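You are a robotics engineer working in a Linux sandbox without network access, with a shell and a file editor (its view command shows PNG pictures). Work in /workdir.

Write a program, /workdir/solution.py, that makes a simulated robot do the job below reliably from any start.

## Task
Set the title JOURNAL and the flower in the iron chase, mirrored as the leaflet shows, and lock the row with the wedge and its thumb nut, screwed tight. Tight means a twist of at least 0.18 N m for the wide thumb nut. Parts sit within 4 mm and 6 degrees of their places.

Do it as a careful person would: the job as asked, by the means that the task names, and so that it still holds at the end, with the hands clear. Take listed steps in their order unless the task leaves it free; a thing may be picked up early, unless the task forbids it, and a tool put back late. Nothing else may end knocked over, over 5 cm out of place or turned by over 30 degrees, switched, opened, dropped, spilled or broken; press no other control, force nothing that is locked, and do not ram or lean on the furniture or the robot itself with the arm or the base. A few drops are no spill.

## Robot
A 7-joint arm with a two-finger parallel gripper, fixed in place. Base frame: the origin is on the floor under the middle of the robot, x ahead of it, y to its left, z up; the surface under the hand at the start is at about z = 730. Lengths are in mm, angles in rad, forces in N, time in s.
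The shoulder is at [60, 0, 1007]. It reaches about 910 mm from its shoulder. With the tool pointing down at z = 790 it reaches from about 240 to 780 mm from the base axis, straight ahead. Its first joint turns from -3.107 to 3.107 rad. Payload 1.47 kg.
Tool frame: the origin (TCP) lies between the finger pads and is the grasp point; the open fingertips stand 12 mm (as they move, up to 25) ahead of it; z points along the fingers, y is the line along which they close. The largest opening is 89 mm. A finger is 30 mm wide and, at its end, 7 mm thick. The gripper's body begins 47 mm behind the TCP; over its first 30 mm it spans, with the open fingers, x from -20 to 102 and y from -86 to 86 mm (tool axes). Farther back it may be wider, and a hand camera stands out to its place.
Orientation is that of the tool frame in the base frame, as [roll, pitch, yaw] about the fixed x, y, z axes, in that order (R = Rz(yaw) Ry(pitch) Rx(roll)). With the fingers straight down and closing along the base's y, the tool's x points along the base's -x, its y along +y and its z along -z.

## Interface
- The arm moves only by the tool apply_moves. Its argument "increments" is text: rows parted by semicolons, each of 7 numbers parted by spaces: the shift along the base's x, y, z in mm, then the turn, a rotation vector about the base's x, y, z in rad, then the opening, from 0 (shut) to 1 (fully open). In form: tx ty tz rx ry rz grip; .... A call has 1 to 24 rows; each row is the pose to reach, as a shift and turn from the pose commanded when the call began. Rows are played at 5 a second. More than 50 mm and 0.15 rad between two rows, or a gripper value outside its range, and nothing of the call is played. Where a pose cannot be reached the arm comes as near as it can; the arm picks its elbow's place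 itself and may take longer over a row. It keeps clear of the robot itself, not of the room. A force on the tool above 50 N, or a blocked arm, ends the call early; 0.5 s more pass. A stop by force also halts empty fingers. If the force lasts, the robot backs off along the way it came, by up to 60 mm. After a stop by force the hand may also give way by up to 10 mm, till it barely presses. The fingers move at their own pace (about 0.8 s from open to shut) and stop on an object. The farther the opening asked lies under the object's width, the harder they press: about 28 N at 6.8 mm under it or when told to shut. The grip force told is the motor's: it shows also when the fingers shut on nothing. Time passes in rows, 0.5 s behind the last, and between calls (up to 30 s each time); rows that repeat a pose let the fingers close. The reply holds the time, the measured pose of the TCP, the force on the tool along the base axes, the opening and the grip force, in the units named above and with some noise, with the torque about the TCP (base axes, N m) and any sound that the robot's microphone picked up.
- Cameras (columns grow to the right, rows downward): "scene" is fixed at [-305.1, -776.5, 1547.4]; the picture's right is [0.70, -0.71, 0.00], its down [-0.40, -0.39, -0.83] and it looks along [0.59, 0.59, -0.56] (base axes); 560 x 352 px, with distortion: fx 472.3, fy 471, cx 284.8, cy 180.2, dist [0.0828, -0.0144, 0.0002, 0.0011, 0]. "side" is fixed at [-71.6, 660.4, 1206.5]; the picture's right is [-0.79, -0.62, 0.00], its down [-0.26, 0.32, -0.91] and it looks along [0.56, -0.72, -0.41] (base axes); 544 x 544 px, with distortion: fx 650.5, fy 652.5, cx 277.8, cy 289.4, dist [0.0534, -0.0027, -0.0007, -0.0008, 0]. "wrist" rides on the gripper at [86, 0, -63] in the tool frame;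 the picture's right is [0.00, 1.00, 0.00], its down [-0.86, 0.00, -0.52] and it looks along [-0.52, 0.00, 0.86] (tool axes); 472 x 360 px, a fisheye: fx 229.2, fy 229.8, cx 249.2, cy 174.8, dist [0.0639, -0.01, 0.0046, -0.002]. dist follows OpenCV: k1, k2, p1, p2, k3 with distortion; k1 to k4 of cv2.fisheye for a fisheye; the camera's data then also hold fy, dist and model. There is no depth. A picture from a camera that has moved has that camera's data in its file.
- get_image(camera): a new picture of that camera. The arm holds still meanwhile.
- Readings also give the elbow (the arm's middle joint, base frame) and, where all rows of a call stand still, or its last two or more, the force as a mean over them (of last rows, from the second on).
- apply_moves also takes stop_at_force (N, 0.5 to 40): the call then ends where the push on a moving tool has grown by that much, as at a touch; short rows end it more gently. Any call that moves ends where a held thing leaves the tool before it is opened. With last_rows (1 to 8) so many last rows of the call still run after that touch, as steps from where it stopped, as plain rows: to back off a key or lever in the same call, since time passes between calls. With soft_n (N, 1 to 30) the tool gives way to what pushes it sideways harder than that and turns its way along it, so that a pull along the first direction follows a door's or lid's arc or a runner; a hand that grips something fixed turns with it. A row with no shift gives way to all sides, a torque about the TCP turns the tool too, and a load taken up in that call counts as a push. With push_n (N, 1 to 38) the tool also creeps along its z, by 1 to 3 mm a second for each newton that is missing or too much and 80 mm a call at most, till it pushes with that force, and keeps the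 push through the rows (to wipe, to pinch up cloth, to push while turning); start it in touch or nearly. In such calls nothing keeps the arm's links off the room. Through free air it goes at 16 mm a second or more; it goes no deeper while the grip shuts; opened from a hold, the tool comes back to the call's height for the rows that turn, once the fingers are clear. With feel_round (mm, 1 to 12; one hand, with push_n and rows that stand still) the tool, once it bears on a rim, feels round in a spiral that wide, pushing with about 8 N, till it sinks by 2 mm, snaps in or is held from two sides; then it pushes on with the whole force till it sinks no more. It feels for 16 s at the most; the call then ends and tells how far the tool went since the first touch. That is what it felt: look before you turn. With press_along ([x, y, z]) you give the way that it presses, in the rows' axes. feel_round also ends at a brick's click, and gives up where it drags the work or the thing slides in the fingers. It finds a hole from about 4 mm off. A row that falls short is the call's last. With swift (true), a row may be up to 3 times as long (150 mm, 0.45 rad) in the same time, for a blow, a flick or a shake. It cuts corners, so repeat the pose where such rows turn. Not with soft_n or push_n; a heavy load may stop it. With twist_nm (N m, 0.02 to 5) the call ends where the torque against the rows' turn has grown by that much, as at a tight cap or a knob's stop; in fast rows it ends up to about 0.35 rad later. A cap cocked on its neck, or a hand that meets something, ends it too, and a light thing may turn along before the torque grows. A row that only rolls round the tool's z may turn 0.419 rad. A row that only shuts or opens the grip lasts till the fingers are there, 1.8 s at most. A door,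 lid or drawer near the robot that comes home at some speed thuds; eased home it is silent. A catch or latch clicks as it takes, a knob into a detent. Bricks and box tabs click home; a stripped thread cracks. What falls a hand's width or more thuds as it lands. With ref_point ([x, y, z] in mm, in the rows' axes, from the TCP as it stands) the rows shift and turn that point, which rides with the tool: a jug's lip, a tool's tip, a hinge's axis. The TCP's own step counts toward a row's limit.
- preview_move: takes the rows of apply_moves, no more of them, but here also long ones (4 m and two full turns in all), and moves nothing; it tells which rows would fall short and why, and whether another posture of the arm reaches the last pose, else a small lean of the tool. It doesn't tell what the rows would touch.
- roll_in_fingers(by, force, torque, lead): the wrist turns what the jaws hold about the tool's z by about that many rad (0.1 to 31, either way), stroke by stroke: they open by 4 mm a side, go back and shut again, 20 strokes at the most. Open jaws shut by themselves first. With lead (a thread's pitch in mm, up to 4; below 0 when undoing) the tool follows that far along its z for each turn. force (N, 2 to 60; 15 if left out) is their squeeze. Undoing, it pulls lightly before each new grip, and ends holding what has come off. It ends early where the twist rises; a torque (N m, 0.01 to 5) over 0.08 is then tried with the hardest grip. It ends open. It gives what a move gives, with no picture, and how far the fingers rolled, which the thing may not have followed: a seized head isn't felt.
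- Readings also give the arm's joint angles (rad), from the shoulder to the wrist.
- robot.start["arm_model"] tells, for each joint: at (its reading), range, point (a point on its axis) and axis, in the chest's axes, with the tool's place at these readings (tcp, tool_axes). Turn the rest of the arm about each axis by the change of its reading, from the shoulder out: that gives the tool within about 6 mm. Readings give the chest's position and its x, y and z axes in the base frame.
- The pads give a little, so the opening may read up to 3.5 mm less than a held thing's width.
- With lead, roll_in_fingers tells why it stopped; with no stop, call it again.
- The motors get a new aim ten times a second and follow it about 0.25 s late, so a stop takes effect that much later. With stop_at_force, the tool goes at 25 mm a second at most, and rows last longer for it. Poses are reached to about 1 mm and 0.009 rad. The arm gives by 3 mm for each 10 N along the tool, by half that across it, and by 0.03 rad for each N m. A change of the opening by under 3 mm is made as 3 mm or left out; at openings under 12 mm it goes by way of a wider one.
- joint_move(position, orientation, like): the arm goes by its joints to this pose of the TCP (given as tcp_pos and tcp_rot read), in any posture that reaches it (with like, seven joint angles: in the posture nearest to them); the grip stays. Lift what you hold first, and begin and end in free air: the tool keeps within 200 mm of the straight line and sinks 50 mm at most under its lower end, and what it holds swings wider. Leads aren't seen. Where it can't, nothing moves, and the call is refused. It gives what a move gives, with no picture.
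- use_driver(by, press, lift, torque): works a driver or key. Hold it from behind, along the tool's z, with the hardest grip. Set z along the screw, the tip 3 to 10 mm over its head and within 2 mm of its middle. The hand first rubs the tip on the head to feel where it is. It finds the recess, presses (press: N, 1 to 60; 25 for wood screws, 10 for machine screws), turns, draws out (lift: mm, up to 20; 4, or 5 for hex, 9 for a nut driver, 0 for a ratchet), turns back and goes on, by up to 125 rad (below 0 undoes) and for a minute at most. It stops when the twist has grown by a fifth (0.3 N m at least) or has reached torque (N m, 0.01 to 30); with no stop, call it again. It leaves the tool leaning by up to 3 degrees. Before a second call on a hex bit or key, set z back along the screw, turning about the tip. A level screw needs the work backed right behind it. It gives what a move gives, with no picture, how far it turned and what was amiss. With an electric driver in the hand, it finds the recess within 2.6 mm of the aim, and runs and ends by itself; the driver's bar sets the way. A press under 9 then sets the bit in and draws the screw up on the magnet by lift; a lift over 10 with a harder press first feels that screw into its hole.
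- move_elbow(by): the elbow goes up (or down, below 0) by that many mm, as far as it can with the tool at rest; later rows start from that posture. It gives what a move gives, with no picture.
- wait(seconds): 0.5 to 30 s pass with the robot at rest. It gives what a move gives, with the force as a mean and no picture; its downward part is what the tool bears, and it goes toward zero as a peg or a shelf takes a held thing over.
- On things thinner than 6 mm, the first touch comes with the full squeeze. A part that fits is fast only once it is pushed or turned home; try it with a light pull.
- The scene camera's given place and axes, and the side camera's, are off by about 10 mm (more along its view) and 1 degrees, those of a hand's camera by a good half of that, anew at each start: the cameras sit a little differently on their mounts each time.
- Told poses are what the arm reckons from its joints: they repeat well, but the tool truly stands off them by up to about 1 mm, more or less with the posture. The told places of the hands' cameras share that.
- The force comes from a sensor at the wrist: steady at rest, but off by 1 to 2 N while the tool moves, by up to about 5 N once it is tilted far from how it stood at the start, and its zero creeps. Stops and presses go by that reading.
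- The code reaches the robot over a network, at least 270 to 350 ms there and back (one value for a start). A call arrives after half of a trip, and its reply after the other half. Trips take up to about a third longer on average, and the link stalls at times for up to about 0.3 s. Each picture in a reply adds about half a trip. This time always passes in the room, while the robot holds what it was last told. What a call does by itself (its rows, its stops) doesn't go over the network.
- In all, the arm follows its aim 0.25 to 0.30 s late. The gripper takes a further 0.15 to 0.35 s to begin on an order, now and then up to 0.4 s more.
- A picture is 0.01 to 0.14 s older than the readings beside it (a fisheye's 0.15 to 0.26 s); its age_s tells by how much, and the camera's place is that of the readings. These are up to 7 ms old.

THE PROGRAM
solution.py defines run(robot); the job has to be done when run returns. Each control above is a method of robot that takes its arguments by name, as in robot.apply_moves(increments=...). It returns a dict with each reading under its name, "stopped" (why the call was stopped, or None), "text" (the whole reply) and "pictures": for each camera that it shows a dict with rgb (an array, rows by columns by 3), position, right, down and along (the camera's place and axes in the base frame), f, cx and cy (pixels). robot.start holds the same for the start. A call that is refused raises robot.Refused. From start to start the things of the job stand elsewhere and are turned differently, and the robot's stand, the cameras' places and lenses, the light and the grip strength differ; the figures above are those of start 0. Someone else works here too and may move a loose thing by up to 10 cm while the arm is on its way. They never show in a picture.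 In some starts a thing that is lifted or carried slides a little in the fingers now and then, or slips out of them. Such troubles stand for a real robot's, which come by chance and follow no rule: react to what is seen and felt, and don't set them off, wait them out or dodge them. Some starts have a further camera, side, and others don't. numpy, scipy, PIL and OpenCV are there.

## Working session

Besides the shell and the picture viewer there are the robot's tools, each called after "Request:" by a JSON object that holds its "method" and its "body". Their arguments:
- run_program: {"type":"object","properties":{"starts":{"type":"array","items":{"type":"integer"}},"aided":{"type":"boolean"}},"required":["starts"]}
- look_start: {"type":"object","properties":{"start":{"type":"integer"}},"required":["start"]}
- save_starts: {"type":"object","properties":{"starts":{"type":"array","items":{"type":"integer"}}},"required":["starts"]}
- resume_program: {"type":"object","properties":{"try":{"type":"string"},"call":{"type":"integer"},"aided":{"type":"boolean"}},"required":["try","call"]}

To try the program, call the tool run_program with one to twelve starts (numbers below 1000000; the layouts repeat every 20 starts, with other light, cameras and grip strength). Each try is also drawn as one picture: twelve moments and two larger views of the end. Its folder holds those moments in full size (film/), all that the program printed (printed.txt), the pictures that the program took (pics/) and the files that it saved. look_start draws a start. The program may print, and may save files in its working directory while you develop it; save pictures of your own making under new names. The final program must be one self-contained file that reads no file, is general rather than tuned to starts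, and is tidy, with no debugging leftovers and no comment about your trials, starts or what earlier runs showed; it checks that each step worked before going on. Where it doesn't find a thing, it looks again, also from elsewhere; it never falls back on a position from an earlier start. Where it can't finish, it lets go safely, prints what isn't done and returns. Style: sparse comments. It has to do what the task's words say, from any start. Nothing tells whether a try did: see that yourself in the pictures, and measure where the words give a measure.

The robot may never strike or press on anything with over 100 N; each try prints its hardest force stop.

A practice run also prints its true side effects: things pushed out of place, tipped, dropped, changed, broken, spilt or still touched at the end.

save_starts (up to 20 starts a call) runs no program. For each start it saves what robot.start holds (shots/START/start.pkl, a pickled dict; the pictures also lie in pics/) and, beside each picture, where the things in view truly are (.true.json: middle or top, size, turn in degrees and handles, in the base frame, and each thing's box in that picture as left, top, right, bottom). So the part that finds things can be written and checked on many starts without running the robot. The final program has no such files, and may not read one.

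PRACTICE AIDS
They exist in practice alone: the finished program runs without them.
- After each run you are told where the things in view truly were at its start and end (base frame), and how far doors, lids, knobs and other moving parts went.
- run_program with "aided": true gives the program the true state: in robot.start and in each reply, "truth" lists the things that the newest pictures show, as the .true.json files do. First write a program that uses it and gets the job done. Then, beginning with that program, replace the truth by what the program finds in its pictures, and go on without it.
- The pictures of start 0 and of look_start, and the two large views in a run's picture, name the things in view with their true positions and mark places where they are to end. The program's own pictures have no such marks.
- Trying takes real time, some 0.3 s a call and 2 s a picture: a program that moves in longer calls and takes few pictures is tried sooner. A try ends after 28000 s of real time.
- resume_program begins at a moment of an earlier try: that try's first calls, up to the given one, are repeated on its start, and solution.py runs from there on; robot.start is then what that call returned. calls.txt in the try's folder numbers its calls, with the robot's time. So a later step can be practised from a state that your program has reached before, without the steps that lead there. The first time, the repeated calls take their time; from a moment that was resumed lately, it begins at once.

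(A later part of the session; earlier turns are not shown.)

```bash
cd /workdir && cat part_job.py
```

```text
from part_arm import *


# ---------------------------------------------------------------- the job

ALL_YAWS = np.radians(np.arange(0, 360, 10))
PARTS = {**BLOCKS, 'wedge': WEDGE, 'nut': NUT}
LEADING = 0.12
STROKE = 1.5
TIGHT, TIGHTER = 0.20, 0.28
TILTS = np.arange(-8, 9) * 0.07
TILT_RANGE = -0.35, 0.87


def spiral(spacing, radius):
    spots = [spacing * np.array([i + j / 2, j * 0.866, 0]) for i in range(-4, 5) for j in range(-4, 5)]
    return sorted((spot for spot in spots if np.linalg.norm(spot) <= radius), key=lambda spot: np.hypot(spot[0], 1.3 * spot[1]))


def search(picture, part, guess, half, yaws):
    """Looks for one part around a guess. Returns its pose, or None."""
    if part in (WEDGE, NUT):
        return find_holed(picture, part, guess.p, half, np.sort(np.append(yaws, np.add(yaws, 0.087))))
    for _, block, pose in find_blocks(picture, guess.p, half, BLOCKS.values(), yaws):
        if block is part:
            return aligned(part, pose, guess.yaw)
    return None


def aligned(part, pose, yaw):
    """Of the poses that look alike, the one turned most like yaw."""
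    period = PI / 2 if part.name == 'flower' else PI
    return pose @ level(0, 0, 0, period * round(wrap(yaw - pose.yaw) / period) * part.symmetric)


def meeting_point(sightings):
    """The point nearest to the lines of sight from the pictures to the poses."""
    planes = [np.eye(3) - np.outer(*[unit(pose.p - picture.eye)] * 2) for picture, pose in sightings]
    return np.linalg.solve(sum(planes), sum(across @ pose.p for across, (_, pose) in zip(planes, sightings)))


def hand_points(width):
    """Points of the hand, in its own frame, that need room while it closes on a part of this width."""
    tip, inner = fingertip(width), width / 2
    pads = product(np.linspace(-15, 15, 7), np.linspace(inner - 2, inner + 14, 4), [tip])
    rest = [*product((-15, 15), (inner, inner + 19), (tip - 12, tip - 28)), *product((-15, 15), [inner + 35], [tip - 45]),
            *product((-20, 102), (0, 20, 40), [-47])]
    points = np.array([*pads, *rest])
    return np.vstack([points, points * [1, -1, 1]])


def squared(attitude, axis):
    """A part's attitude in the hand once the fingers have shut along this one of its axes."""
    swing = np.cross(attitude[:, axis] * np.sign(attitude[1, axis]), [0, 1, 0])
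    return turn(unit(swing) * np.arcsin(np.linalg.norm(swing))) @ attitude


def landing(part, attitude):
    """How far up a held part's face can be laid (1, 0 or -1), and the hand's tilt for that. It may tip over the last bit."""
    x, _, z = attitude[:, abs(attitude[1]).argmin()]
    tilts = np.arctan2(-x, z) + np.arange(-3, 4) * PI / 2
    choices = []
    for tilt in tilts[abs(tilts - np.clip(tilts, *TILT_RANGE)) < 0.37]:
        up = round(Stance([0, 0, 0], 0, tilt).pose.R[2] @ attitude[:, 2])
        choices.append((up if part.name in BLOCKS else abs(up), tilt))
    return max(choices, key=lambda choice: choice[0] - 0.1 * abs(choice[1]))


class Typesetter:
    def __init__(self, robot):
        self.arm = Arm(robot)
        self.table = 730.0
        self.places, self.homes = {}, {}
        self.chase, self.rear = None, 500.0
        self.holding, self.held = None, None
        self.done, self.nut_is_on = [], False

    # ------------------------------------------------------------ getting about

    def clear(self, stance):
        """Is the stance in reach, with the camera clear of the leaflet behind the chase?"""
        ahead = np.cos(stance.heading)
        return self.arm.overreach(stance) < 0 and (ahead < 0.35 or stance.p[0] + 110 * ahead < self.rear)

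    def cruise(self):
        """The height at which the hand and what it holds pass over everything on the table."""
        hang = corners(self.holding, self.held)[:, 2].max() if self.holding else 0
        return self.table + max(82, hang + 42)

    def travel(self, target):
        """Goes over the target, and swings the camera round only well short of the leaflet."""
        arm, cruise = self.arm, self.cruise()
        start = arm.within_reach(arm.aim.at_height(max(arm.aim.p[2], cruise)))
        heading = start.heading + wrap(target.heading - start.heading)
        if abs(heading - azimuth(target.p)) > 3.2:
            heading -= 2 * PI * np.sign(heading)
        end = arm.within_reach(Stance([*target.p[:2], max(target.p[2], cruise)], heading, target.tilt))
        route = [start, end]
        if np.cos(np.linspace(start.heading, heading, 20)).max() > 0.5:
            route[1:1] = [stance.shifted([min(0, self.rear - 125 - stance.p[0]), 0, 0]) for stance in route]
        arm.move(*route, step=25 if self.holding else 45)

    def view(self, point, heading, height, back=0.0, tilt=0.0):
        self.travel(Stance([*(point - back * direction(heading))[:2], self.table + height], heading, tilt))
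        picture = self.arm.look()
        if self.holding:
            picture.cover(self.holding, picture.tool @ self.held)
        return picture

    # ------------------------------------------------------------ finding things

    def stand_back(self):
        arm = self.arm
        arm.move(arm.aim.at_height(max(arm.aim.p[2], self.cruise())), step=15)
        arm.opening = FULL_OPENING
        arm.move(Stance([min(arm.aim.p[0], 430), arm.aim.p[1], self.table + 350], arm.aim.heading))

    def overview(self):
        side = 1 if self.arm.aim.p[1] > 0 else -1
        self.stand_back()
        self.arm.unwind(Stance([470, 330 * side, self.table + 300], PI / 2))
        return [self.view(np.array([470, y * side, 0]), PI / 2, 300) for y in (330, 110, -110, -330)]

    def blocks_in(self, picture, half):
        middle = picture.eye - 0.3 * (picture.eye[2] - self.table) * direction(picture.tool.yaw)
        return find_blocks(picture, [*middle[:2], self.table + TRAY_FLOOR + Block.height], half, BLOCKS.values(), ALL_YAWS)

    def survey(self):
        """Finds the chase and the groups of blocks from high up, then lists each group from nearer."""
        pictures = self.overview()
        score, self.chase = find_chase(pictures, [500, 0, self.table + 18], 280)
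        if score < 0.6:
            raise Setback('the chase is not to be seen')
        self.chase = self.chase.at_height(self.table)
        self.rear = self.chase.p[0] + 160
        found = [result for picture in pictures for result in self.blocks_in(picture, 260)]
        points = [pose.p for score, block, pose in found if score > 0.8 and block.name not in 'JLT']
        groups = []
        while points and len(groups) < 3:
            group = max(([p for p in points if distance(p, q) < 170] for q in points), key=len)
            groups.append((np.min(group, 0) + np.max(group, 0)) / 2)
            points = [p for p in points if distance(p, groups[-1]) > 200]
        if not groups:
            raise Setback('no type is to be seen')
        groups.sort(key=lambda middle: -distance(middle, self.arm.shoulder))
        pictures = [self.view(middle, PI / 2, 150) for middle in groups]
        self.take_stock(pictures)
        self.tune_camera(groups[::-1])
        for picture in pictures:
            picture.correct(self.arm.correction)
        self.take_stock(pictures)
        self.homes = dict(self.places)
        self.find_chase(known=False)

    def take_stock(self, pictures):
        found = [result for picture in pictures for result in self.blocks_in(picture, 170)]
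        upright = np.angle(sum(np.exp(1j * pose.yaw) for _, block, pose in found if not block.symmetric))
        for _, block, pose in sorted(found, key=lambda result: result[0] + 0.1 * np.cos(result[2].yaw - upright)):
            self.places[block.name] = aligned(block, pose, upright)
        for picture in pictures:
            for part in (WEDGE, NUT):
                guess = level(*picture.tool.p[:2], self.table + TRAY_FLOOR + part.height, upright)
                pose = search(picture, part, guess, 170, ALL_YAWS)
                if pose:
                    self.places[part.name] = pose
        print('stock', {n: (p.p[:2].round(), round(np.degrees(p.yaw))) for n, p in self.places.items()})  #D

    def tune_camera(self, groups):
        """Looks at one group of blocks from many sides to find how the camera really sits."""
        for middle in groups * 2:
            names = [name for name, pose in self.places.items() if name in BLOCKS and distance(pose.p, middle) < 130]
            if len(names) < 3:
                continue
            middle = np.mean([self.places[name].p for name in names], 0)
            side = np.sign(middle[1])
            pictures = [self.view(middle, side * heading, *rest) for heading, *rest in (
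                (1.57, 150, -10), (2.9, 82, 20), (1.57, 82, 30), (1.57, 120, -50, 0.4), (1.57, 120, -30, -0.25),
                (-1.57, 150, 50), (-1.57, 82, 10), (-1.57, 120, -50, 0.4))]
            correction, face_z = self.arm.correction, self.table + TRAY_FLOOR + Block.height
            for half in (30, 25, 25):
                sightings = [(picture, name, pose) for picture in pictures for name in names for _, _, pose in find_blocks(
                    picture, [*self.places[name].p[:2], face_z], half, [BLOCKS[name]], [self.places[name].yaw])[:1]]
                if len(sightings) < 8:
                    break
                correction, face_z, scatter = calibrate(sightings, correction, face_z)
                print('cal', len(sightings), correction * [1, 1, 1, 57, 57, 57], round(face_z, 2), round(scatter, 2))  #D
            if len(sightings) >= 15 and scatter < 0.45:
                self.arm.correction, self.table = correction, face_z - TRAY_FLOOR - Block.height
                return
        raise Setback('the camera could not be checked on the type')

    def flip(self):
        """The hand's turn against the chase that keeps the camera away from the leaflet."""
        def cost(flip):
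            heading = self.chase.yaw + flip
            return abs(wrap(heading - azimuth(self.chase.p))) + 10 * (np.cos(heading) > 0.15)
        return min((0.0, PI), key=cost)

    def track_chase(self, picture, reach=5, freedom=(3, 3, 1.5, 0, 0, 0.02)):
        """Refines the chase's pose. Returns False if it isn't where it was."""
        pose, share, doubt = fit(picture, CHASE, self.chase, (reach, 3, 1.5, 1.5), freedom)
        change = self.chase.inverse() @ pose
        print('  track', change.p, '%.4f %.2f' % (change.yaw, share), doubt[[0, 1, 2]], '%.4f' % doubt[5])  #D
        if share > 0.75:
            self.chase = pose
        return share > 0.75 and np.hypot(*change.p[:2]) < 3 and abs(change.yaw) < 0.025

    def find_chase(self, known=True):
        for height in (160, 160, 160, 160, 230, 230, 160, 160):
            picture = self.view(self.chase.p, self.chase.yaw + self.flip(), height, -25)
            if known and self.track_chase(picture):
                return
            score, rough = find_chase([picture], [*self.chase.p[:2], self.table + 18], 140)
            if score < 0.35:
                continue
            results = []
            for end in (0, PI):
                guess = level(*rough.p[:2], self.table, rough.yaw + end)
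                pose, share, _ = fit(picture, CHASE, guess, (8, 5, 3, 1.5, 1.5), (8, 8, 1.5, 0, 0, 0.05))
                gleam = min(stud_gleam(picture, pose) or 1, 2.5)
                results.append((share + 0.2 * gleam + 0.4 * known * np.cos(pose.yaw - self.chase.yaw), share, pose))
            print('chase', round(score, 2), [(round(r[0], 2), round(r[1], 2), r[2].p, round(np.degrees(r[2].yaw), 1)) for r in results])  #D
            _, share, self.chase = max(results, key=lambda result: result[0])
            known = known or share > 0.85
        raise Setback('the chase is not to be found')

    def side_view(self, pose):
        """A heading from which to look at a part without turning the camera to the leaflet."""
        heading = pose.yaw + self.flip()
        return heading if abs(np.cos(heading)) < 0.6 else np.copysign(PI / 2, np.sin(heading))

    def inspect(self, part, guess):
        """Looks from two places at a part that stands face up on a tray, the table or the chase. Returns its pose, or None."""
        self.arm.opening = 60
        guess = level(*guess.p[:2], self.table + TRAY_FLOOR + part.height, guess.yaw)
        for _ in range(3):
            heading = self.side_view(guess)
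            near_yaws = guess.yaw + np.radians([0, -10, 10])
            above = self.view(guess.p, heading, part.height + 89, 55)
            first = search(above, part, guess, 20, near_yaws) or search(above, part, guess, 130, ALL_YAWS)
            if not first:
                return None
            if distance(first.p, guess.p) < 40:
                aside = self.view(first.p, heading, 82, -5)
                second = search(aside, part, first, 15, [first.yaw])
                if second and distance(first.p, second.p) < 12:
                    point = meeting_point([(above, first), (aside, second)])
                    print('  seen', part.name, point - [0, 0, self.table + part.height], first.p - point, second.p - point, '%.3f' % wrap(first.yaw - second.yaw))  #D
                    tops = self.table + part.height + np.array([TRAY_FLOOR, 0, CHASE_FLOOR])
                    yaw = heading if part is NUT else first.yaw + wrap(second.yaw - first.yaw) / 2
                    return next((level(*point[:2], top, yaw) for top in tops if abs(point[2] - top) < 2.9), None)
            guess = first
        return None

    def find_upright(self, part, spots):
        """Looks around these spots for the part with its face up. Returns its pose, or None."""
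        self.arm.opening = 60
        for heading in (PI / 2, -PI / 2):
            for spot in spots:
                picture = self.view(spot, heading, 170)
                guess = level(*picture.tool.p[:2], self.table + TRAY_FLOOR + part.height, -PI / 2)
                lead = search(picture, part, guess, 190, ALL_YAWS)
                pose = lead and self.inspect(part, lead)
                if pose:
                    return pose
        return None

    def find_fallen(self, part, spot):
        """Looks from all sides for the part's body near a spot. Returns its rough pose, or None."""
        self.arm.opening = FULL_OPENING
        for half in (55, 25):
            far = np.clip(self.rear - 45 - spot[0], 0, 80)
            pictures = [self.view(spot + [dx, 0, 0], heading, 88, 5) for heading, dx in
                        ((PI / 2, far), (PI / 2, -80), (-PI / 2, -80), (-PI / 2, far))]
            floor = np.array([*spot[:2], self.table])
            for picture in pictures[::2]:
                for _, block, pose in find_blocks(picture, floor + [0, 0, TRAY_FLOOR + Block.height], 80, BLOCKS.values(), ALL_YAWS):
                    if block is not part and block.name not in self.done:
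                        self.places[block.name] = pose
            score, body = find_solid(pictures, part, floor, half, lambda points: self.headroom(points, part) > 2)
            print('  fallen', part.name, '%.2f' % score, body.p, 'lean %.2f' % body.lean, [R.th.get(part.name, {}).get(k) for k in ('centre', 'tilt')], 'n', R.n)  #D
< truncated lines 282-379 >
...   if abs(arm.width - width) > tolerance:
            raise Setback(f'the fingers missed the {part.name}')
        middle = arm.as_seen().inverse()(pose(solid.middle)) * [1, 0, 1]
        square = squared(stance.pose.R.T @ pose.R, axis)
        self.holding, self.held = part, Pose(middle - square @ solid.middle, square)
        self.carry(lambda: arm.move(stance.at_height(max(self.cruise(), stance.p[2] + 25)), step=12))

    def carry(self, motion):
        """Makes a move with the part in hand, and notes where it was lost if it is gone."""
        try:
            motion()
        finally:
            if self.arm.width < 5:
                part, self.holding = self.holding, None
                R.say('LOST ' + part.name); self.arm.look(); print(R.th.get(part.name))  #D
                lost = self.arm.stance.pose @ self.held
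                self.places[part.name] = level(*lost.p[:2], self.table + TRAY_FLOOR + part.height, lost.yaw)
                raise Setback(f'the {part.name} slipped from the fingers')

    def put_aside(self):
        """Sets what the hand holds on a free spot of a tray, face as far up as can be, square to the robot."""
        arm, part = self.arm, self.holding
        up, tilt = landing(part, self.held.R)
        others = [pose.p for name, pose in self.places.items() if name != part.name]
        homes = [pose.p for pose in self.homes.values()]
        spots = [(a + b) / 2 for a, b in combinations_with_replacement(homes, 2) if distance(a, b) < 180]
        choices = []
        for spot, heading in product(spots, (PI / 2, -PI / 2, 0, PI)[:2 if abs(tilt) > 0.1 else 4]):
            stance = Stance(spot, heading, np.clip(tilt, *TILT_RANGE))
            body = corners(part, stance.pose @ self.held)
            stance = stance.shifted([*(spot - body.mean(0))[:2], self.table + TRAY_FLOOR - body[:, 2].min()])
            if self.clear(stance):
                goal = Stance(stance.p, heading, tilt).pose @ self.held
                wrist = stance.pose([0, 0, -HAND_LENGTH])
                room = min([distance(spot, other) for other in others] + [40 + part.width / 2])
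                room += 3 * min(self.headroom(stance.pose(hand_points(arm.width)), part).min(), 0)
                handy = 20 * abs(goal.R[1, 0 if up > 0 else 2]) - 0.3 * max(arm.overreach(Stance(spot, 0).raised(25)) + 70, 0)
                effort = distance(spot, arm.aim.p) + 60 * abs(wrap(heading - arm.aim.heading)) + 2 * abs(wrist[1])
                choices.append((room + handy - effort / 100, goal, stance))
        _, goal, stance = max(choices, key=lambda choice: choice[0])
        print('  aside', part.name, 'up', up, 'tilt %.2f' % tilt, stance.p, 'heading %.2f score %.0f' % (stance.heading, _))  #D
        self.carry(lambda: self.travel(stance))
        stance = Stance.of(stance.pose, arm.aim.heading)
        if arm.feel(stance.raised(7), step=2.0):
            arm.feel(stance.raised(-5))
        self.let_go()
        self.places[part.name] = goal

    def let_go(self):
        self.arm.grip(self.arm.width + 10)
        self.holding = None
        self.arm.move(self.arm.aim.raised(28), step=14)

    # ------------------------------------------------------------ setting

    def hover(self, place):
        """Brings the held part over a place in the chase. Returns the stance that would put it there."""
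        arm, part, unmoved = self.arm, self.holding, False
        for _ in range(3):
            stance = Stance.of(self.chase @ place @ self.held.inverse(), arm.aim.heading)
            if not self.clear(stance):
                break
            self.carry(lambda: self.travel(stance))
            picture = arm.look()
            pose, share, doubt = fit(picture, part, picture.tool @ self.held, (7, 4, 2, 1.5), (0, 0, 4, 0, 0, 0))
            slide = picture.tool.inverse()(pose.p) - self.held.p
            print('  held', part.name, slide, 'lean %.3f share %.2f' % (pose.lean, share), doubt, 'n', R.n, R.th.get(part.name, {}).get('tilt'))  #D
            if share > 0.45 and slide[2] > 1.5:
                self.held = self.held.shifted(slide)
            picture.cover(part, picture.tool @ self.held)
            if unmoved or self.track_chase(picture, 3, (1.5, 1.5, 1.5, 0, 0, 0.003)):
                return arm.stance_for(self.chase.at_height(self.table) @ place @ self.held.inverse())
            before = self.chase
            self.carry(self.find_chase)
            unmoved = distance(before.p, self.chase.p) < 2
        raise Setback('the chase has been moved')

    def lower(self, stance, above, shifts, slack):
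        """Feels down to a stance from this far above it, with each shift in turn while the part lands too high."""
        arm = self.arm
        arm.move(stance.at_height(arm.aim.p[2]))
        if arm.aim.p[2] > stance.p[2] + above:
            self.carry(lambda: arm.feel(stance.raised(above), step=2.5))
        for k, shift in enumerate(shifts):
            attempt = stance.shifted(self.chase.R @ shift)
            if k:
                self.carry(lambda: arm.move(arm.aim.raised(2), attempt.at_height(arm.aim.p[2] + 2)))
            self.carry(lambda: arm.feel(attempt.raised(-5)))
            if not arm.stopped:
                raise Setback(f'the {self.holding.name} met nothing where the chase was')
            print('  lower', k, 'left %.1f' % (arm.stance.p[2] - stance.p[2]), arm.force)  #D
            if arm.stance.p[2] < stance.p[2] + slack:
                return attempt
        raise Setback(f'the {self.holding.name} does not go down')

    def front(self, block):
        """Where along the chase the block's side toward the closed end belongs."""
        return CLOSED_END - sum(BLOCKS[name].width + LEADING for name in ROW[:ROW.index(block.name)]) - LEADING

    def in_chase(self, picture, block, x):
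        """The block's pose in the chase, if it stands in the channel near x the right way up."""
        guess = self.chase @ Pose([x, 0, CHASE_FLOOR + block.height])
        for _, _, pose in find_blocks(picture, guess.p, 25, [block], [guess.yaw]):
            pose = self.chase.inverse() @ pose
            if abs(pose.p[1]) < 2.5 and abs(pose.yaw) < 0.09:
                return pose
        return None

    def view_chase(self, x):
        self.arm.opening = 70
        for _ in range(2):
            picture = self.view(self.chase([x, 0, 0]), self.chase.yaw + self.flip(), 115, 35)
            if self.track_chase(picture):
                return picture
            self.find_chase()
        raise Setback('the chase does not stay put')

    def push(self, block, start, end):
        """Slides a block along the channel with the shut fingers."""
        arm = self.arm
        reach = block.width / 2 + 15
        chase = self.chase.at_height(self.table)
        behind, home = (arm.stance_for(Stance(chase([x - reach, 0, CHASE_FLOOR + 4 + fingertip(0)]),
                                              arm.aim.heading + wrap(2 * (chase.yaw - arm.aim.heading)) / 2).pose)
                        for x in (max(start - 3.5, STUD_X + 20 + reach), end))
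        arm.opening = 0
        arm.move(behind.at_height(arm.aim.p[2]), behind.raised(24))
        if not arm.feel(behind, step=1.5):
            raise Setback(f'the fingers found no room behind the {block.name}')
        free = arm.feel(home, step=1.0)
        print('  pushed', block.name, free, 'short %.1f' % ((home.p - arm.stance.p) @ chase.R[:, 0]))  #D
        back = Stance(arm.stance.p - 4 * chase.R[:, 0], home.heading)
        arm.move(back)
        arm.move(back.raised(30), step=12)

    def set_block(self, block):
        x = self.front(block) - block.width / 2
        entry = self.front(block) - 19
        self.pick_up(block)
        stance = self.hover(Pose([entry, 0, CHASE_FLOOR + block.height]))
        self.lower(stance, 17, [[0, dy, 0] for dy in (0, 0.6, -0.6, 1.2, -1.2, 1.9, -1.9)], slack=6)
        self.let_go()
        self.places[block.name] = self.chase @ Pose([entry, 0, CHASE_FLOOR + block.height])
        for extra in (0.2, 1.0, 1.5):
            self.push(block, entry, x + extra)
            pose = self.in_chase(self.view_chase(x), block, x)
            if not pose:
                break
            print('  row', block.name, pose.p - [x, 0, 32], '%.3f' % pose.yaw)  #D
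            entry, self.places[block.name] = pose.p[0], self.chase @ pose
            if entry > x - 1.0:
                return
        raise Setback(f'the {block.name} does not stand in its place')

    def set_wedge(self):
        arm = self.arm
        self.pick_up(WEDGE)
        seat = self.hover(Pose([STUD_X + 0.5, 0, CHASE_FLOOR + WEDGE.height]))
        seat = self.lower(seat, 26, spiral(1.2, 3.3), slack=13)
        hole = seat.pose(self.held.p)
        for sway in (1.4, 2.2, 3.0, 3.6, 3.6):
            print('  wedge left %.1f' % (arm.stance.p[2] - seat.p[2]), arm.force)  #D
            if arm.stance.p[2] < seat.p[2] + 1.2:
                break
            phases = np.arange(1, 25) * PI / 12
            wiggle = [seat.at_height(arm.aim.p[2]).turned(0.018 * np.sin(4 * phase), hole).shifted(
                sway * self.chase.R @ [np.sin(phase), np.sin(2 * phase), 0]) for phase in phases]
            self.carry(lambda: arm.play(wiggle, push_n=3.5))
        else:
            raise Setback('the wedge does not go down between the walls')
        self.let_go()
        self.places['wedge'] = self.chase @ Pose([STUD_X, 0, CHASE_FLOOR + WEDGE.height])
        if not shows_wedge(self.view_chase(STUD_X + 20), self.chase):
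            raise Setback('the wedge does not lie in its place')

    def stroke_heading(self):
        """Where a stroke on the nut begins, so that the camera stays clear of the leaflet."""
        return azimuth(self.chase.p) + 1.1 + STROKE

    def start_nut(self):
        """Turns the nut on the stud until a light pull finds it caught."""
        arm = self.arm
        self.pick_up(NUT)
        yaw = self.stroke_heading() - self.chase.yaw + np.arctan2(-self.held.R[1, 0], self.held.R[0, 0])
        start = self.hover(level(STUD_X, 0, STUD_TOP - 1 + NUT.height, yaw))
        for spot in spiral(1.2, 2.5):
            stance = self.lower(start, 6, [spot], slack=5).at_height(arm.stance.p[2])
            middle = stance.pose(self.held.p)
            rows = [stance.turned(-STROKE * share, middle).raised(-0.3 - 0.24 * share) for share in np.arange(1, 13) / 12]
            self.carry(lambda: arm.glide(*rows, twist_nm=0.15))
            R.say('turned')  #D
            self.carry(lambda: arm.feel(arm.aim.raised(3), step=0.4, force=3))
            if arm.stopped:
                R.say('caught')  #D
                self.nut_is_on, self.places['nut'] = True, stance.pose @ self.held
                return self.let_go()
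            self.carry(lambda: arm.move(stance.raised(6)))
        raise Setback('the nut does not take the thread')

    def over_stud(self, opening, height):
        """Brings the hand over the stud. Returns the stance that has the fingertips at this height."""
        tips = self.chase.at_height(self.table)([STUD_X, 0, height])
        stance = Stance(tips, self.stroke_heading()).raised(fingertip(opening))
        self.arm.opening = opening
        self.travel(stance)
        self.arm.look()
        return self.arm.stance_for(stance.pose)

    def tighten_nut(self):
        arm = self.arm
        stance = self.over_stud(NUT.width + 12, NUT_TOP - 7)
        if not arm.feel(stance, step=1.5):
            raise Setback('the fingers met something beside the nut')
        for _ in range(32):
            arm.move(stance)
            if arm.roll(STROKE, TIGHT):
                break
        else:
            raise Setback('the nut does not come tight')
        R.say('tight after %d' % _)  #D
        arm.move(stance)
        arm.roll(STROKE, TIGHTER)
        R.say('tighter')  #D
        arm.move(arm.aim.raised(30), step=12)

    def set_nut(self):
        if not self.nut_is_on:
            self.start_nut()
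        self.nut_is_on = shows_nut(self.view_chase(STUD_X + 20), self.chase)
        if not self.nut_is_on:
            raise Setback('the nut has not stayed on the stud')
        self.tighten_nut()
        self.view_chase(STUD_X + 20)
        top = self.over_stud(0, NUT_TOP)
        self.arm.feel(top.raised(8), step=2.5)
        self.arm.feel(top.raised(-4))
        print('  nut top %.1f' % (self.arm.stance.p[2] - top.p[2]), self.arm.stopped is not None)  #D
        if not self.arm.stopped or self.arm.stance.p[2] > top.p[2] + 3:
            raise Setback('the nut is not down on the wedge')

    def proofread(self):
        for name in ROW:
            block = BLOCKS[name]
            x = self.front(block) - block.width / 2
            if name in ('J', 'R', 'L'):
                picture = self.view_chase(x - 20)
            pose = self.in_chase(picture, block, x)
            print('  proof', name, pose and pose.p[:2] - [x, 0])  #D
            if not pose or abs(pose.p[0] - x) > 3:
                raise Setback(f'the {name} is not seen in its place')

    # ------------------------------------------------------------ the whole

    def recover(self, again):
        """Frees the hand after a setback; after a repeated one, the arm also takes a fresh posture."""
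        arm = self.arm
        if self.holding:
            self.put_aside()
        elif arm.opening == 0 and arm.width > 5:
            self.let_go()
        if again:
            self.stand_back()
            arm.unwind(Stance([400, arm.aim.p[1], arm.aim.p[2]], azimuth(arm.aim.p) + PI / 2))

    def attempt(self, name, step):
        for count in range(5):
            try:
                if count:
                    self.recover(count > 1)
                step()
                self.done.append(name)
                return True
            except Setback as setback:
                print(f'{name}: {setback}')
                R.say('SETBACK')  #D
        return False

    def leave(self):
        for step in (lambda: self.recover(False), self.stand_back):
            try:
                step()
            except Setback as setback:
                print(f'leaving: {setback}')

    def work(self):
        """Returns the steps that are not done."""
        steps = [('survey', self.survey)] + [(name, lambda name=name: self.set_block(BLOCKS[name])) for name in ROW]
        steps += [('wedge', self.set_wedge), ('nut', self.set_nut), ('last look', self.proofread)]
        for name, step in steps:
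            if name in self.done: continue  #D
            R.checkpoint(self, name)  #D
            if not self.attempt(name, step):
                break
        self.leave()
        return [name for name, _ in steps if name not in self.done]


def run(robot):
    left = Typesetter(robot).work()
    print('Not done: ' + ', '.join(left) if left else 'The row is set and locked.')
```

```bash
cd /workdir && sed -n 262,385p part_job.py
```

```text
                lead = search(picture, part, guess, 190, ALL_YAWS)
                pose = lead and self.inspect(part, lead)
                if pose:
                    return pose
        return None

    def find_fallen(self, part, spot):
        """Looks from all sides for the part's body near a spot. Returns its rough pose, or None."""
        self.arm.opening = FULL_OPENING
        for half in (55, 25):
            far = np.clip(self.rear - 45 - spot[0], 0, 80)
            pictures = [self.view(spot + [dx, 0, 0], heading, 88, 5) for heading, dx in
                        ((PI / 2, far), (PI / 2, -80), (-PI / 2, -80), (-PI / 2, far))]
            floor = np.array([*spot[:2], self.table])
            for picture in pictures[::2]:
                for _, block, pose in find_blocks(picture, floor + [0, 0, TRAY_FLOOR + Block.height], 80, BLOCKS.values(), ALL_YAWS):
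                    if block is not part and block.name not in self.done:
                        self.places[block.name] = pose
            score, body = find_solid(pictures, part, floor, half, lambda points: self.headroom(points, part) > 2)
            print('  fallen', part.name, '%.2f' % score, body.p, 'lean %.2f' % body.lean, [R.th.get(part.name, {}).get(k) for k in ('centre', 'tilt')], 'n', R.n)  #D
            if score < 0.5:
                return None
            if distance(body.p, spot) < 15:
                break
            spot = body.p
        return with_face(pictures, part, body)

    def locate(self, part):
        """Looks where the part was, then around there, then anywhere. Returns its pose and whether that is exact."""
        known = self.places.get(part.name) or self.chase
        everywhere = [known.p, self.chase.p] + [np.array([self.chase.p[0], y, 0]) for y in (330, 160, -160, -330)]
        around = [known.p + spot for spot in spiral(85, 90)]
        looks = [(lambda: self.inspect(part, known), True), (lambda: self.find_fallen(part, around[0]), False),
                 (lambda: self.find_upright(part, everywhere), True)]
        looks += [(lambda spot=spot: self.find_fallen(part, spot), False) for spot in around[1:]]
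        for look, exact in looks:
            pose = look()
            if pose:
                self.places[part.name] = pose
                return pose, exact
        raise Setback(f'the {part.name} is not to be found')

    # ------------------------------------------------------------ picking up

    def headroom(self, points, without):
        """How far the points are above the table and what is known to stand on it, but for one part."""
        things = [(pose, PARTS[name].boxes) for name, pose in self.places.items() if name != without.name]
        ground = np.full(len(points), self.table)
        for pose, boxes in things + [(self.chase, CHASE.relief)]:
            x, y, _ = pose.inverse()(points).T
            for x0, x1, y0, y1, _, top in boxes:
                ground[(x > x0 - 1) & (x < x1 + 1) & (y > y0 - 1) & (y < y1 + 1) & (ground < pose.p[2] + top)] = pose.p[2] + top
        return points[:, 2] - ground

    def grips(self, part, pose, exact):
        """Grips on the part, each with its cost. The cheapest are square, or let the part be stood up."""
        solid = Solid(part)
        middle, top = pose(solid.middle), corners(part, pose)[:, 2].max()
        heights = [pose(part.grip_point)[2]] if exact else [middle[2] - 3]
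        heights += list(np.arange(heights[0] + 1.5, top - 3, 1.5))
        spins = np.arange(6) * PI / 6 if part is NUT else [0]
        for spin, axis, side, tilt in product(spins, range(3), (1, -1), TILTS):
            turned = pose.nudged([0, 0, 0, 0, 0, spin])
            across = turned.R[:, axis]
            if abs(across[2]) > 0.55:
                continue
            heading = azimuth(across) + side * PI / 2
            tool = Stance(middle, heading, tilt).pose.R
            up, landing_tilt = landing(part, squared(tool.T @ turned.R, axis))
            square = exact and axis == 1 and tilt == 0 and (part is NUT or np.cos(heading - pose.yaw - self.flip()) > 0)
            cost = (3 * (1 - up) + 3 * abs(across[2]) + abs(tilt) * (1 if tilt > 0 else 2) + 0.3 * abs(landing_tilt)
                    + 0.2 * (axis != 1) + 0.02 * abs(wrap(heading - self.arm.aim.heading)))
            for offset, z in product((0, 5, -5, 10, -10), heights):
                if part is NUT and axis != 2 and z > middle[2] + 2:
                    continue
                tips = [*(middle + offset * direction(heading))[:2], z]
                suits = square and offset == 0 and z == heights[0]
                yield cost + abs(offset) / 15 + (z - heights[0]) / 6 + 2 * (not suits), (tips, heading, tilt), turned, axis, suits

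    def pick_up(self, part):
        """Takes the part in the grip that suits the chase, by way of a handier place if need be."""
        for _ in range(6):
            pose, exact = self.locate(part)
            foot = corners(part, pose)[:, 2].min()
            for _, tips, pose, axis, suits in sorted(self.grips(part, pose, exact), key=lambda grip: grip[0]):
                width = 2 * Solid(part).half[axis]
                stance = Stance(*tips)
                stance = stance.shifted(-fingertip(width) * stance.pose.R[:, 2])
                hand = stance.pose(hand_points(width))
                if self.clear(stance) and hand[:, 2].min() > foot + 1.5 and self.headroom(hand, part).min() > 1.2:
                    break
            else:
                raise Setback(f'the fingers have no room to take the {part.name}')
            print('  grip', part.name, 'axis', axis, 'suits', suits, np.array(tips[0]) - pose(Solid(part).middle), 'heading %.2f tilt %.2f cost %.2f' % (*tips[1:], _))  #D
            self.grasp(part, pose, stance, axis, 1.4 if exact else 5)
            if suits:
                return
            self.put_aside()
        raise Setback(f'the {part.name} could not be gripped squarely')

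    def grasp(self, part, pose, stance, axis, tolerance):
        arm, solid = self.arm, Solid(part)
        width = 2 * solid.half[axis]
        top = corners(part, pose)[:, 2].max()
        depth = top - stance.pose(hand_points(width))[:, 2].min()
        arm.opening = width + 12
        if abs(wrap(stance.heading - arm.aim.heading)) > 0.3 or stance.tilt or top > self.table + 45:
            self.travel(stance.raised(depth + 12))
            arm.look()
        stance = arm.stance_for(stance.pose)
        arm.move(stance.at_height(arm.aim.p[2]), stance.raised(depth + max(5, self.table + 33 - top)))
        if not arm.feel(stance, step=2.0, force=4):
            if arm.stance.p[2] > stance.p[2] + depth - 5:
                raise Setback(f'the fingers met something beside the {part.name}')
            arm.move(arm.aim.raised(2))
        arm.grip(0)
        R.say('gripped ' + part.name)  #D
        if abs(arm.width - width) > tolerance:
            raise Setback(f'the fingers missed the {part.name}')
        middle = arm.as_seen().inverse()(pose(solid.middle)) * [1, 0, 1]
        square = squared(stance.pose.R.T @ pose.R, axis)
        self.holding, self.held = part, Pose(middle - square @ solid.middle, square)
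        self.carry(lambda: arm.move(stance.at_height(max(self.cruise(), stance.p[2] + 25)), step=12))
```

```bash
cd /workdir && cat part_fallen.py && cat build.py stress.py mk_test.py tr.sh
```

```text
from part_vision import *


# ---------------------------------------------------------------- parts in any attitude

CUBE_TURNS = Rotation.create_group('O')


class Solid:
    """A part's body as a prism. Its corners are given from its middle."""

    def __init__(self, part):
        low, high = part.boxes[0].reshape(3, 2).T
        self.middle, self.half = (high + low) / 2, (high - low) / 2
        ring = circle(1, 12)[0] if part is NUT else np.array([[1, 1, 0], [-1, 1, 0], [-1, -1, 0], [1, -1, 0]])
        count, up = len(ring), np.array([0, 0, 1])
        self.corners = np.vstack([ring + up, ring - up]) * self.half
        sides, edges = ring + np.roll(ring, -1, 0), []
        for i, side in enumerate(sides):
            j = (i + 1) % count
            edges += [(i, j, up, side), (i + count, j + count, -up, side), (i, i + count, sides[i - 1], side)]
        self.first, self.second, *self.normals = map(np.array, zip(*edges))

    def agreement(self, picture, field, places, turns):
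        """For many poses at once: how well the edges in sight follow those of the picture, from -1 to 1."""
        pixels = picture.project(places[:, None] + np.einsum('nij,cj->nci', turns, self.corners)) @ [1, 1j]
        eyes = np.einsum('nij,ni->nj', turns, picture.eye - places)
        facing = np.any([eyes @ normals.T > (normals * self.corners[self.first]).sum(1) for normals in self.normals], 0)
        start, span = pixels[:, self.first], pixels[:, self.second] - pixels[:, self.first]
        total = 0
        for share in (0.13, 0.38, 0.62, 0.87):
            spots = start + share * span + (0.5 + 0.5j)
            total = total + field[np.clip(spots.imag, 0, field.shape[0] - 1).astype(int),
                                  np.clip(spots.real, 0, field.shape[1] - 1).astype(int)] / 4
        length = abs(span) + 1e-6
        return -(facing * (total * span.conj() ** 2).real / length).sum(1) / (facing * length).sum(1)


def corners(part, pose):
    solid = Solid(part)
    return pose(solid.middle + solid.corners)


def edge_field(picture):
    """The edges as complex numbers: their strength, up to 1, at twice the angle of their normals."""
    dy, dx = np.gradient(cv2.GaussianBlur(picture.channels['colour'], (0, 0), 0.5), axis=(0, 1))
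    slope = dx + 1j * dy
    return (slope ** 2).mean(2) / ((abs(slope) ** 2).mean(2) + 0.022 ** 2) * picture.usable


def find_solid(pictures, part, middle, half, vacant):
    """Searches above middle for the part's body, with its own middle where vacant allows. Returns a score and the pose."""
    solid, random = Solid(part), np.random.default_rng(0)
    fields = [edge_field(picture) for picture in pictures]
    places = middle + random.uniform([-half, -half, 4], [half, half, 50], (300000, 3))
    places = places[vacant(places)]
    count = len(places)
    angles = random.random((count, 2)) * [PI / 2, 2 * PI]
    angles[::2, 0] = 0
    turns = Rotation.from_euler('xz', angles) * CUBE_TURNS[random.integers(0, 24, count)]

    def rate(places, turns):
        return np.mean([solid.agreement(picture, field, places, turns.as_matrix())
                        for picture, field in zip(pictures, blurred)], 0)

    for blur, rounds, keep in ((3.5, 0, 3000), (3.0, 10, 800), (1.8, 16, 200), (1.0, 30, 40), (0.5, 50, 1)):
        blurred = [ndimage.gaussian_filter(field, blur).astype(np.complex64) for field in fields]
        scores = rate(places, turns)
        for _ in range(rounds):
            step = random.normal(0, blur, (len(places), 6)) * random.uniform(0.2, 1, (len(places), 1))
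            new_places, new_turns = places + 0.7 * step[:, :3], turns * Rotation.from_rotvec(0.05 * step[:, 3:])
            new_scores = rate(new_places, new_turns)
            better = (new_scores > scores) & vacant(new_places)
            places[better], scores[better] = new_places[better], new_scores[better]
            turns = Rotation.from_quat(np.where(better[:, None], new_turns.as_quat(), turns.as_quat()))
        best = np.argsort(-scores)[:keep]
        places, turns = places[best], turns[best]
    return scores.max(), Pose(places[0], turns[0].as_matrix())


def with_face(pictures, part, body):
    """The part's pose from its body's. A block's face is where the glyph shows, or else where nothing can be seen."""
    solid, choices = Solid(part), []
    for cube in CUBE_TURNS.as_matrix():
        sizes = abs(cube.T) @ solid.half
        if abs(sizes - solid.half).max() > 2.3:
            continue
        face = body @ Pose(R=cube) @ Pose([0, 0, sizes[2] + 0.5])
        views = [picture for picture in pictures if unit(picture.eye - face.p) @ face.R[:, 2] > 0.25]
        if part in (WEDGE, NUT):
            evidence = face.R[2, 2]
        elif views:
            points = plane(face, part.width / 2 + 3, 18, 1.0)
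            matches = [cv2.matchTemplate(picture.read(picture.channels['wood'], points), part.face(1.1)[1],
                                         cv2.TM_CCOEFF_NORMED).max() for picture in views]
            evidence = (max(matches) + np.mean(matches)) / 2
        else:
            evidence = 0.5 - 0.02 * face.R[2, 2]
        choices.append((evidence, Pose(body.p - face.R @ solid.middle, face.R)))
    print('  faces', [(round(float(e), 2), round(float(p.R[2, 2]), 1)) for e, p in sorted(choices, key=lambda choice: -choice[0])[:4]])  #D
    return max(choices, key=lambda choice: choice[0])[1]
import sys,re
final=len(sys.argv)>1
out=''
for f in ('part_vision.py','part_fallen.py','part_arm.py','part_job.py'):
    t=open(f).read(); t=re.sub(r'^from part_\w+ import \*\n','',t); out+=t
if final: out=''.join(l for l in out.splitlines(True) if not l.rstrip().endswith('#D'))
else:
    out=''.join(l.replace('print(','dprint(') if l.rstrip().endswith('#D') else l.replace('print(','bprint(') for l in out.splitlines(True))
    out=out.replace('import cv2\n',"import sys; sys.path.insert(0, '/workdir')\nfrom dev2 import Spy, dprint, bprint\nimport cv2\n",1)
    out=out.replace('def run(robot):','def run_(robot):')+'''

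def run(robot):
    global R
    R = Spy(robot)
    try: run_(R)
    finally: R.save()
'''
open('solution.py','w').write(out); compile(out,'solution.py','exec'); print(len(out.splitlines()),'lines')
def run(robot):
    global R
    R = Spy(robot); job = Typesetter(R); arm = job.arm
    rng = np.random.default_rng(int(abs(np.asarray(R.start['pictures']['wrist']['rgb']).sum()))); dropped = set(); hover = job.hover
    def dropping(place):
        part = job.holding
        if part.name in dropped: return hover(place)
        dropped.add(part.name)
        end = Stance.of(job.chase @ place @ job.held.inverse(), arm.aim.heading)
        way = distance(end.p, arm.aim.p); d = min(way, rng.choice([rng.uniform(0, 20), rng.uniform(15, 60), rng.uniform(40, way)], p=[.35, .45, .2]))
        st = end.toward(Stance(arm.aim.p, end.heading + rng.normal(0, .02) * way / 10), d / way)
        if not job.clear(st): st = Stance(st.p, end.heading)
        job.carry(lambda: job.travel(st))
        arm.grip(arm.width + 15); job.carry(lambda: arm.grip(0))
    job.hover = dropping
    import builtins; globals()['bprint'] = lambda *a: dprint(*a) if 'slipped' in str(a) else (builtins.print(*a), dprint(*a))
    try: print(job.work())
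    finally: R.save()
import sys,re,subprocess
subprocess.run(['python3','build.py'])
s=open('solution.py').read()
s=s[:s.rindex('def run(robot):')]+open(sys.argv[1]).read()
open('solution.py','w').write(s); compile(s,'s','exec')
#!/bin/bash
# short view of a trace
grep -vE '^  (track|held|pushed|proof)|^cal|^stock|^chase' runs/$1/trace.txt | sed -E "s/ F \[.*\] w / w /; s/ j7.*//" | cut -c1-170
```

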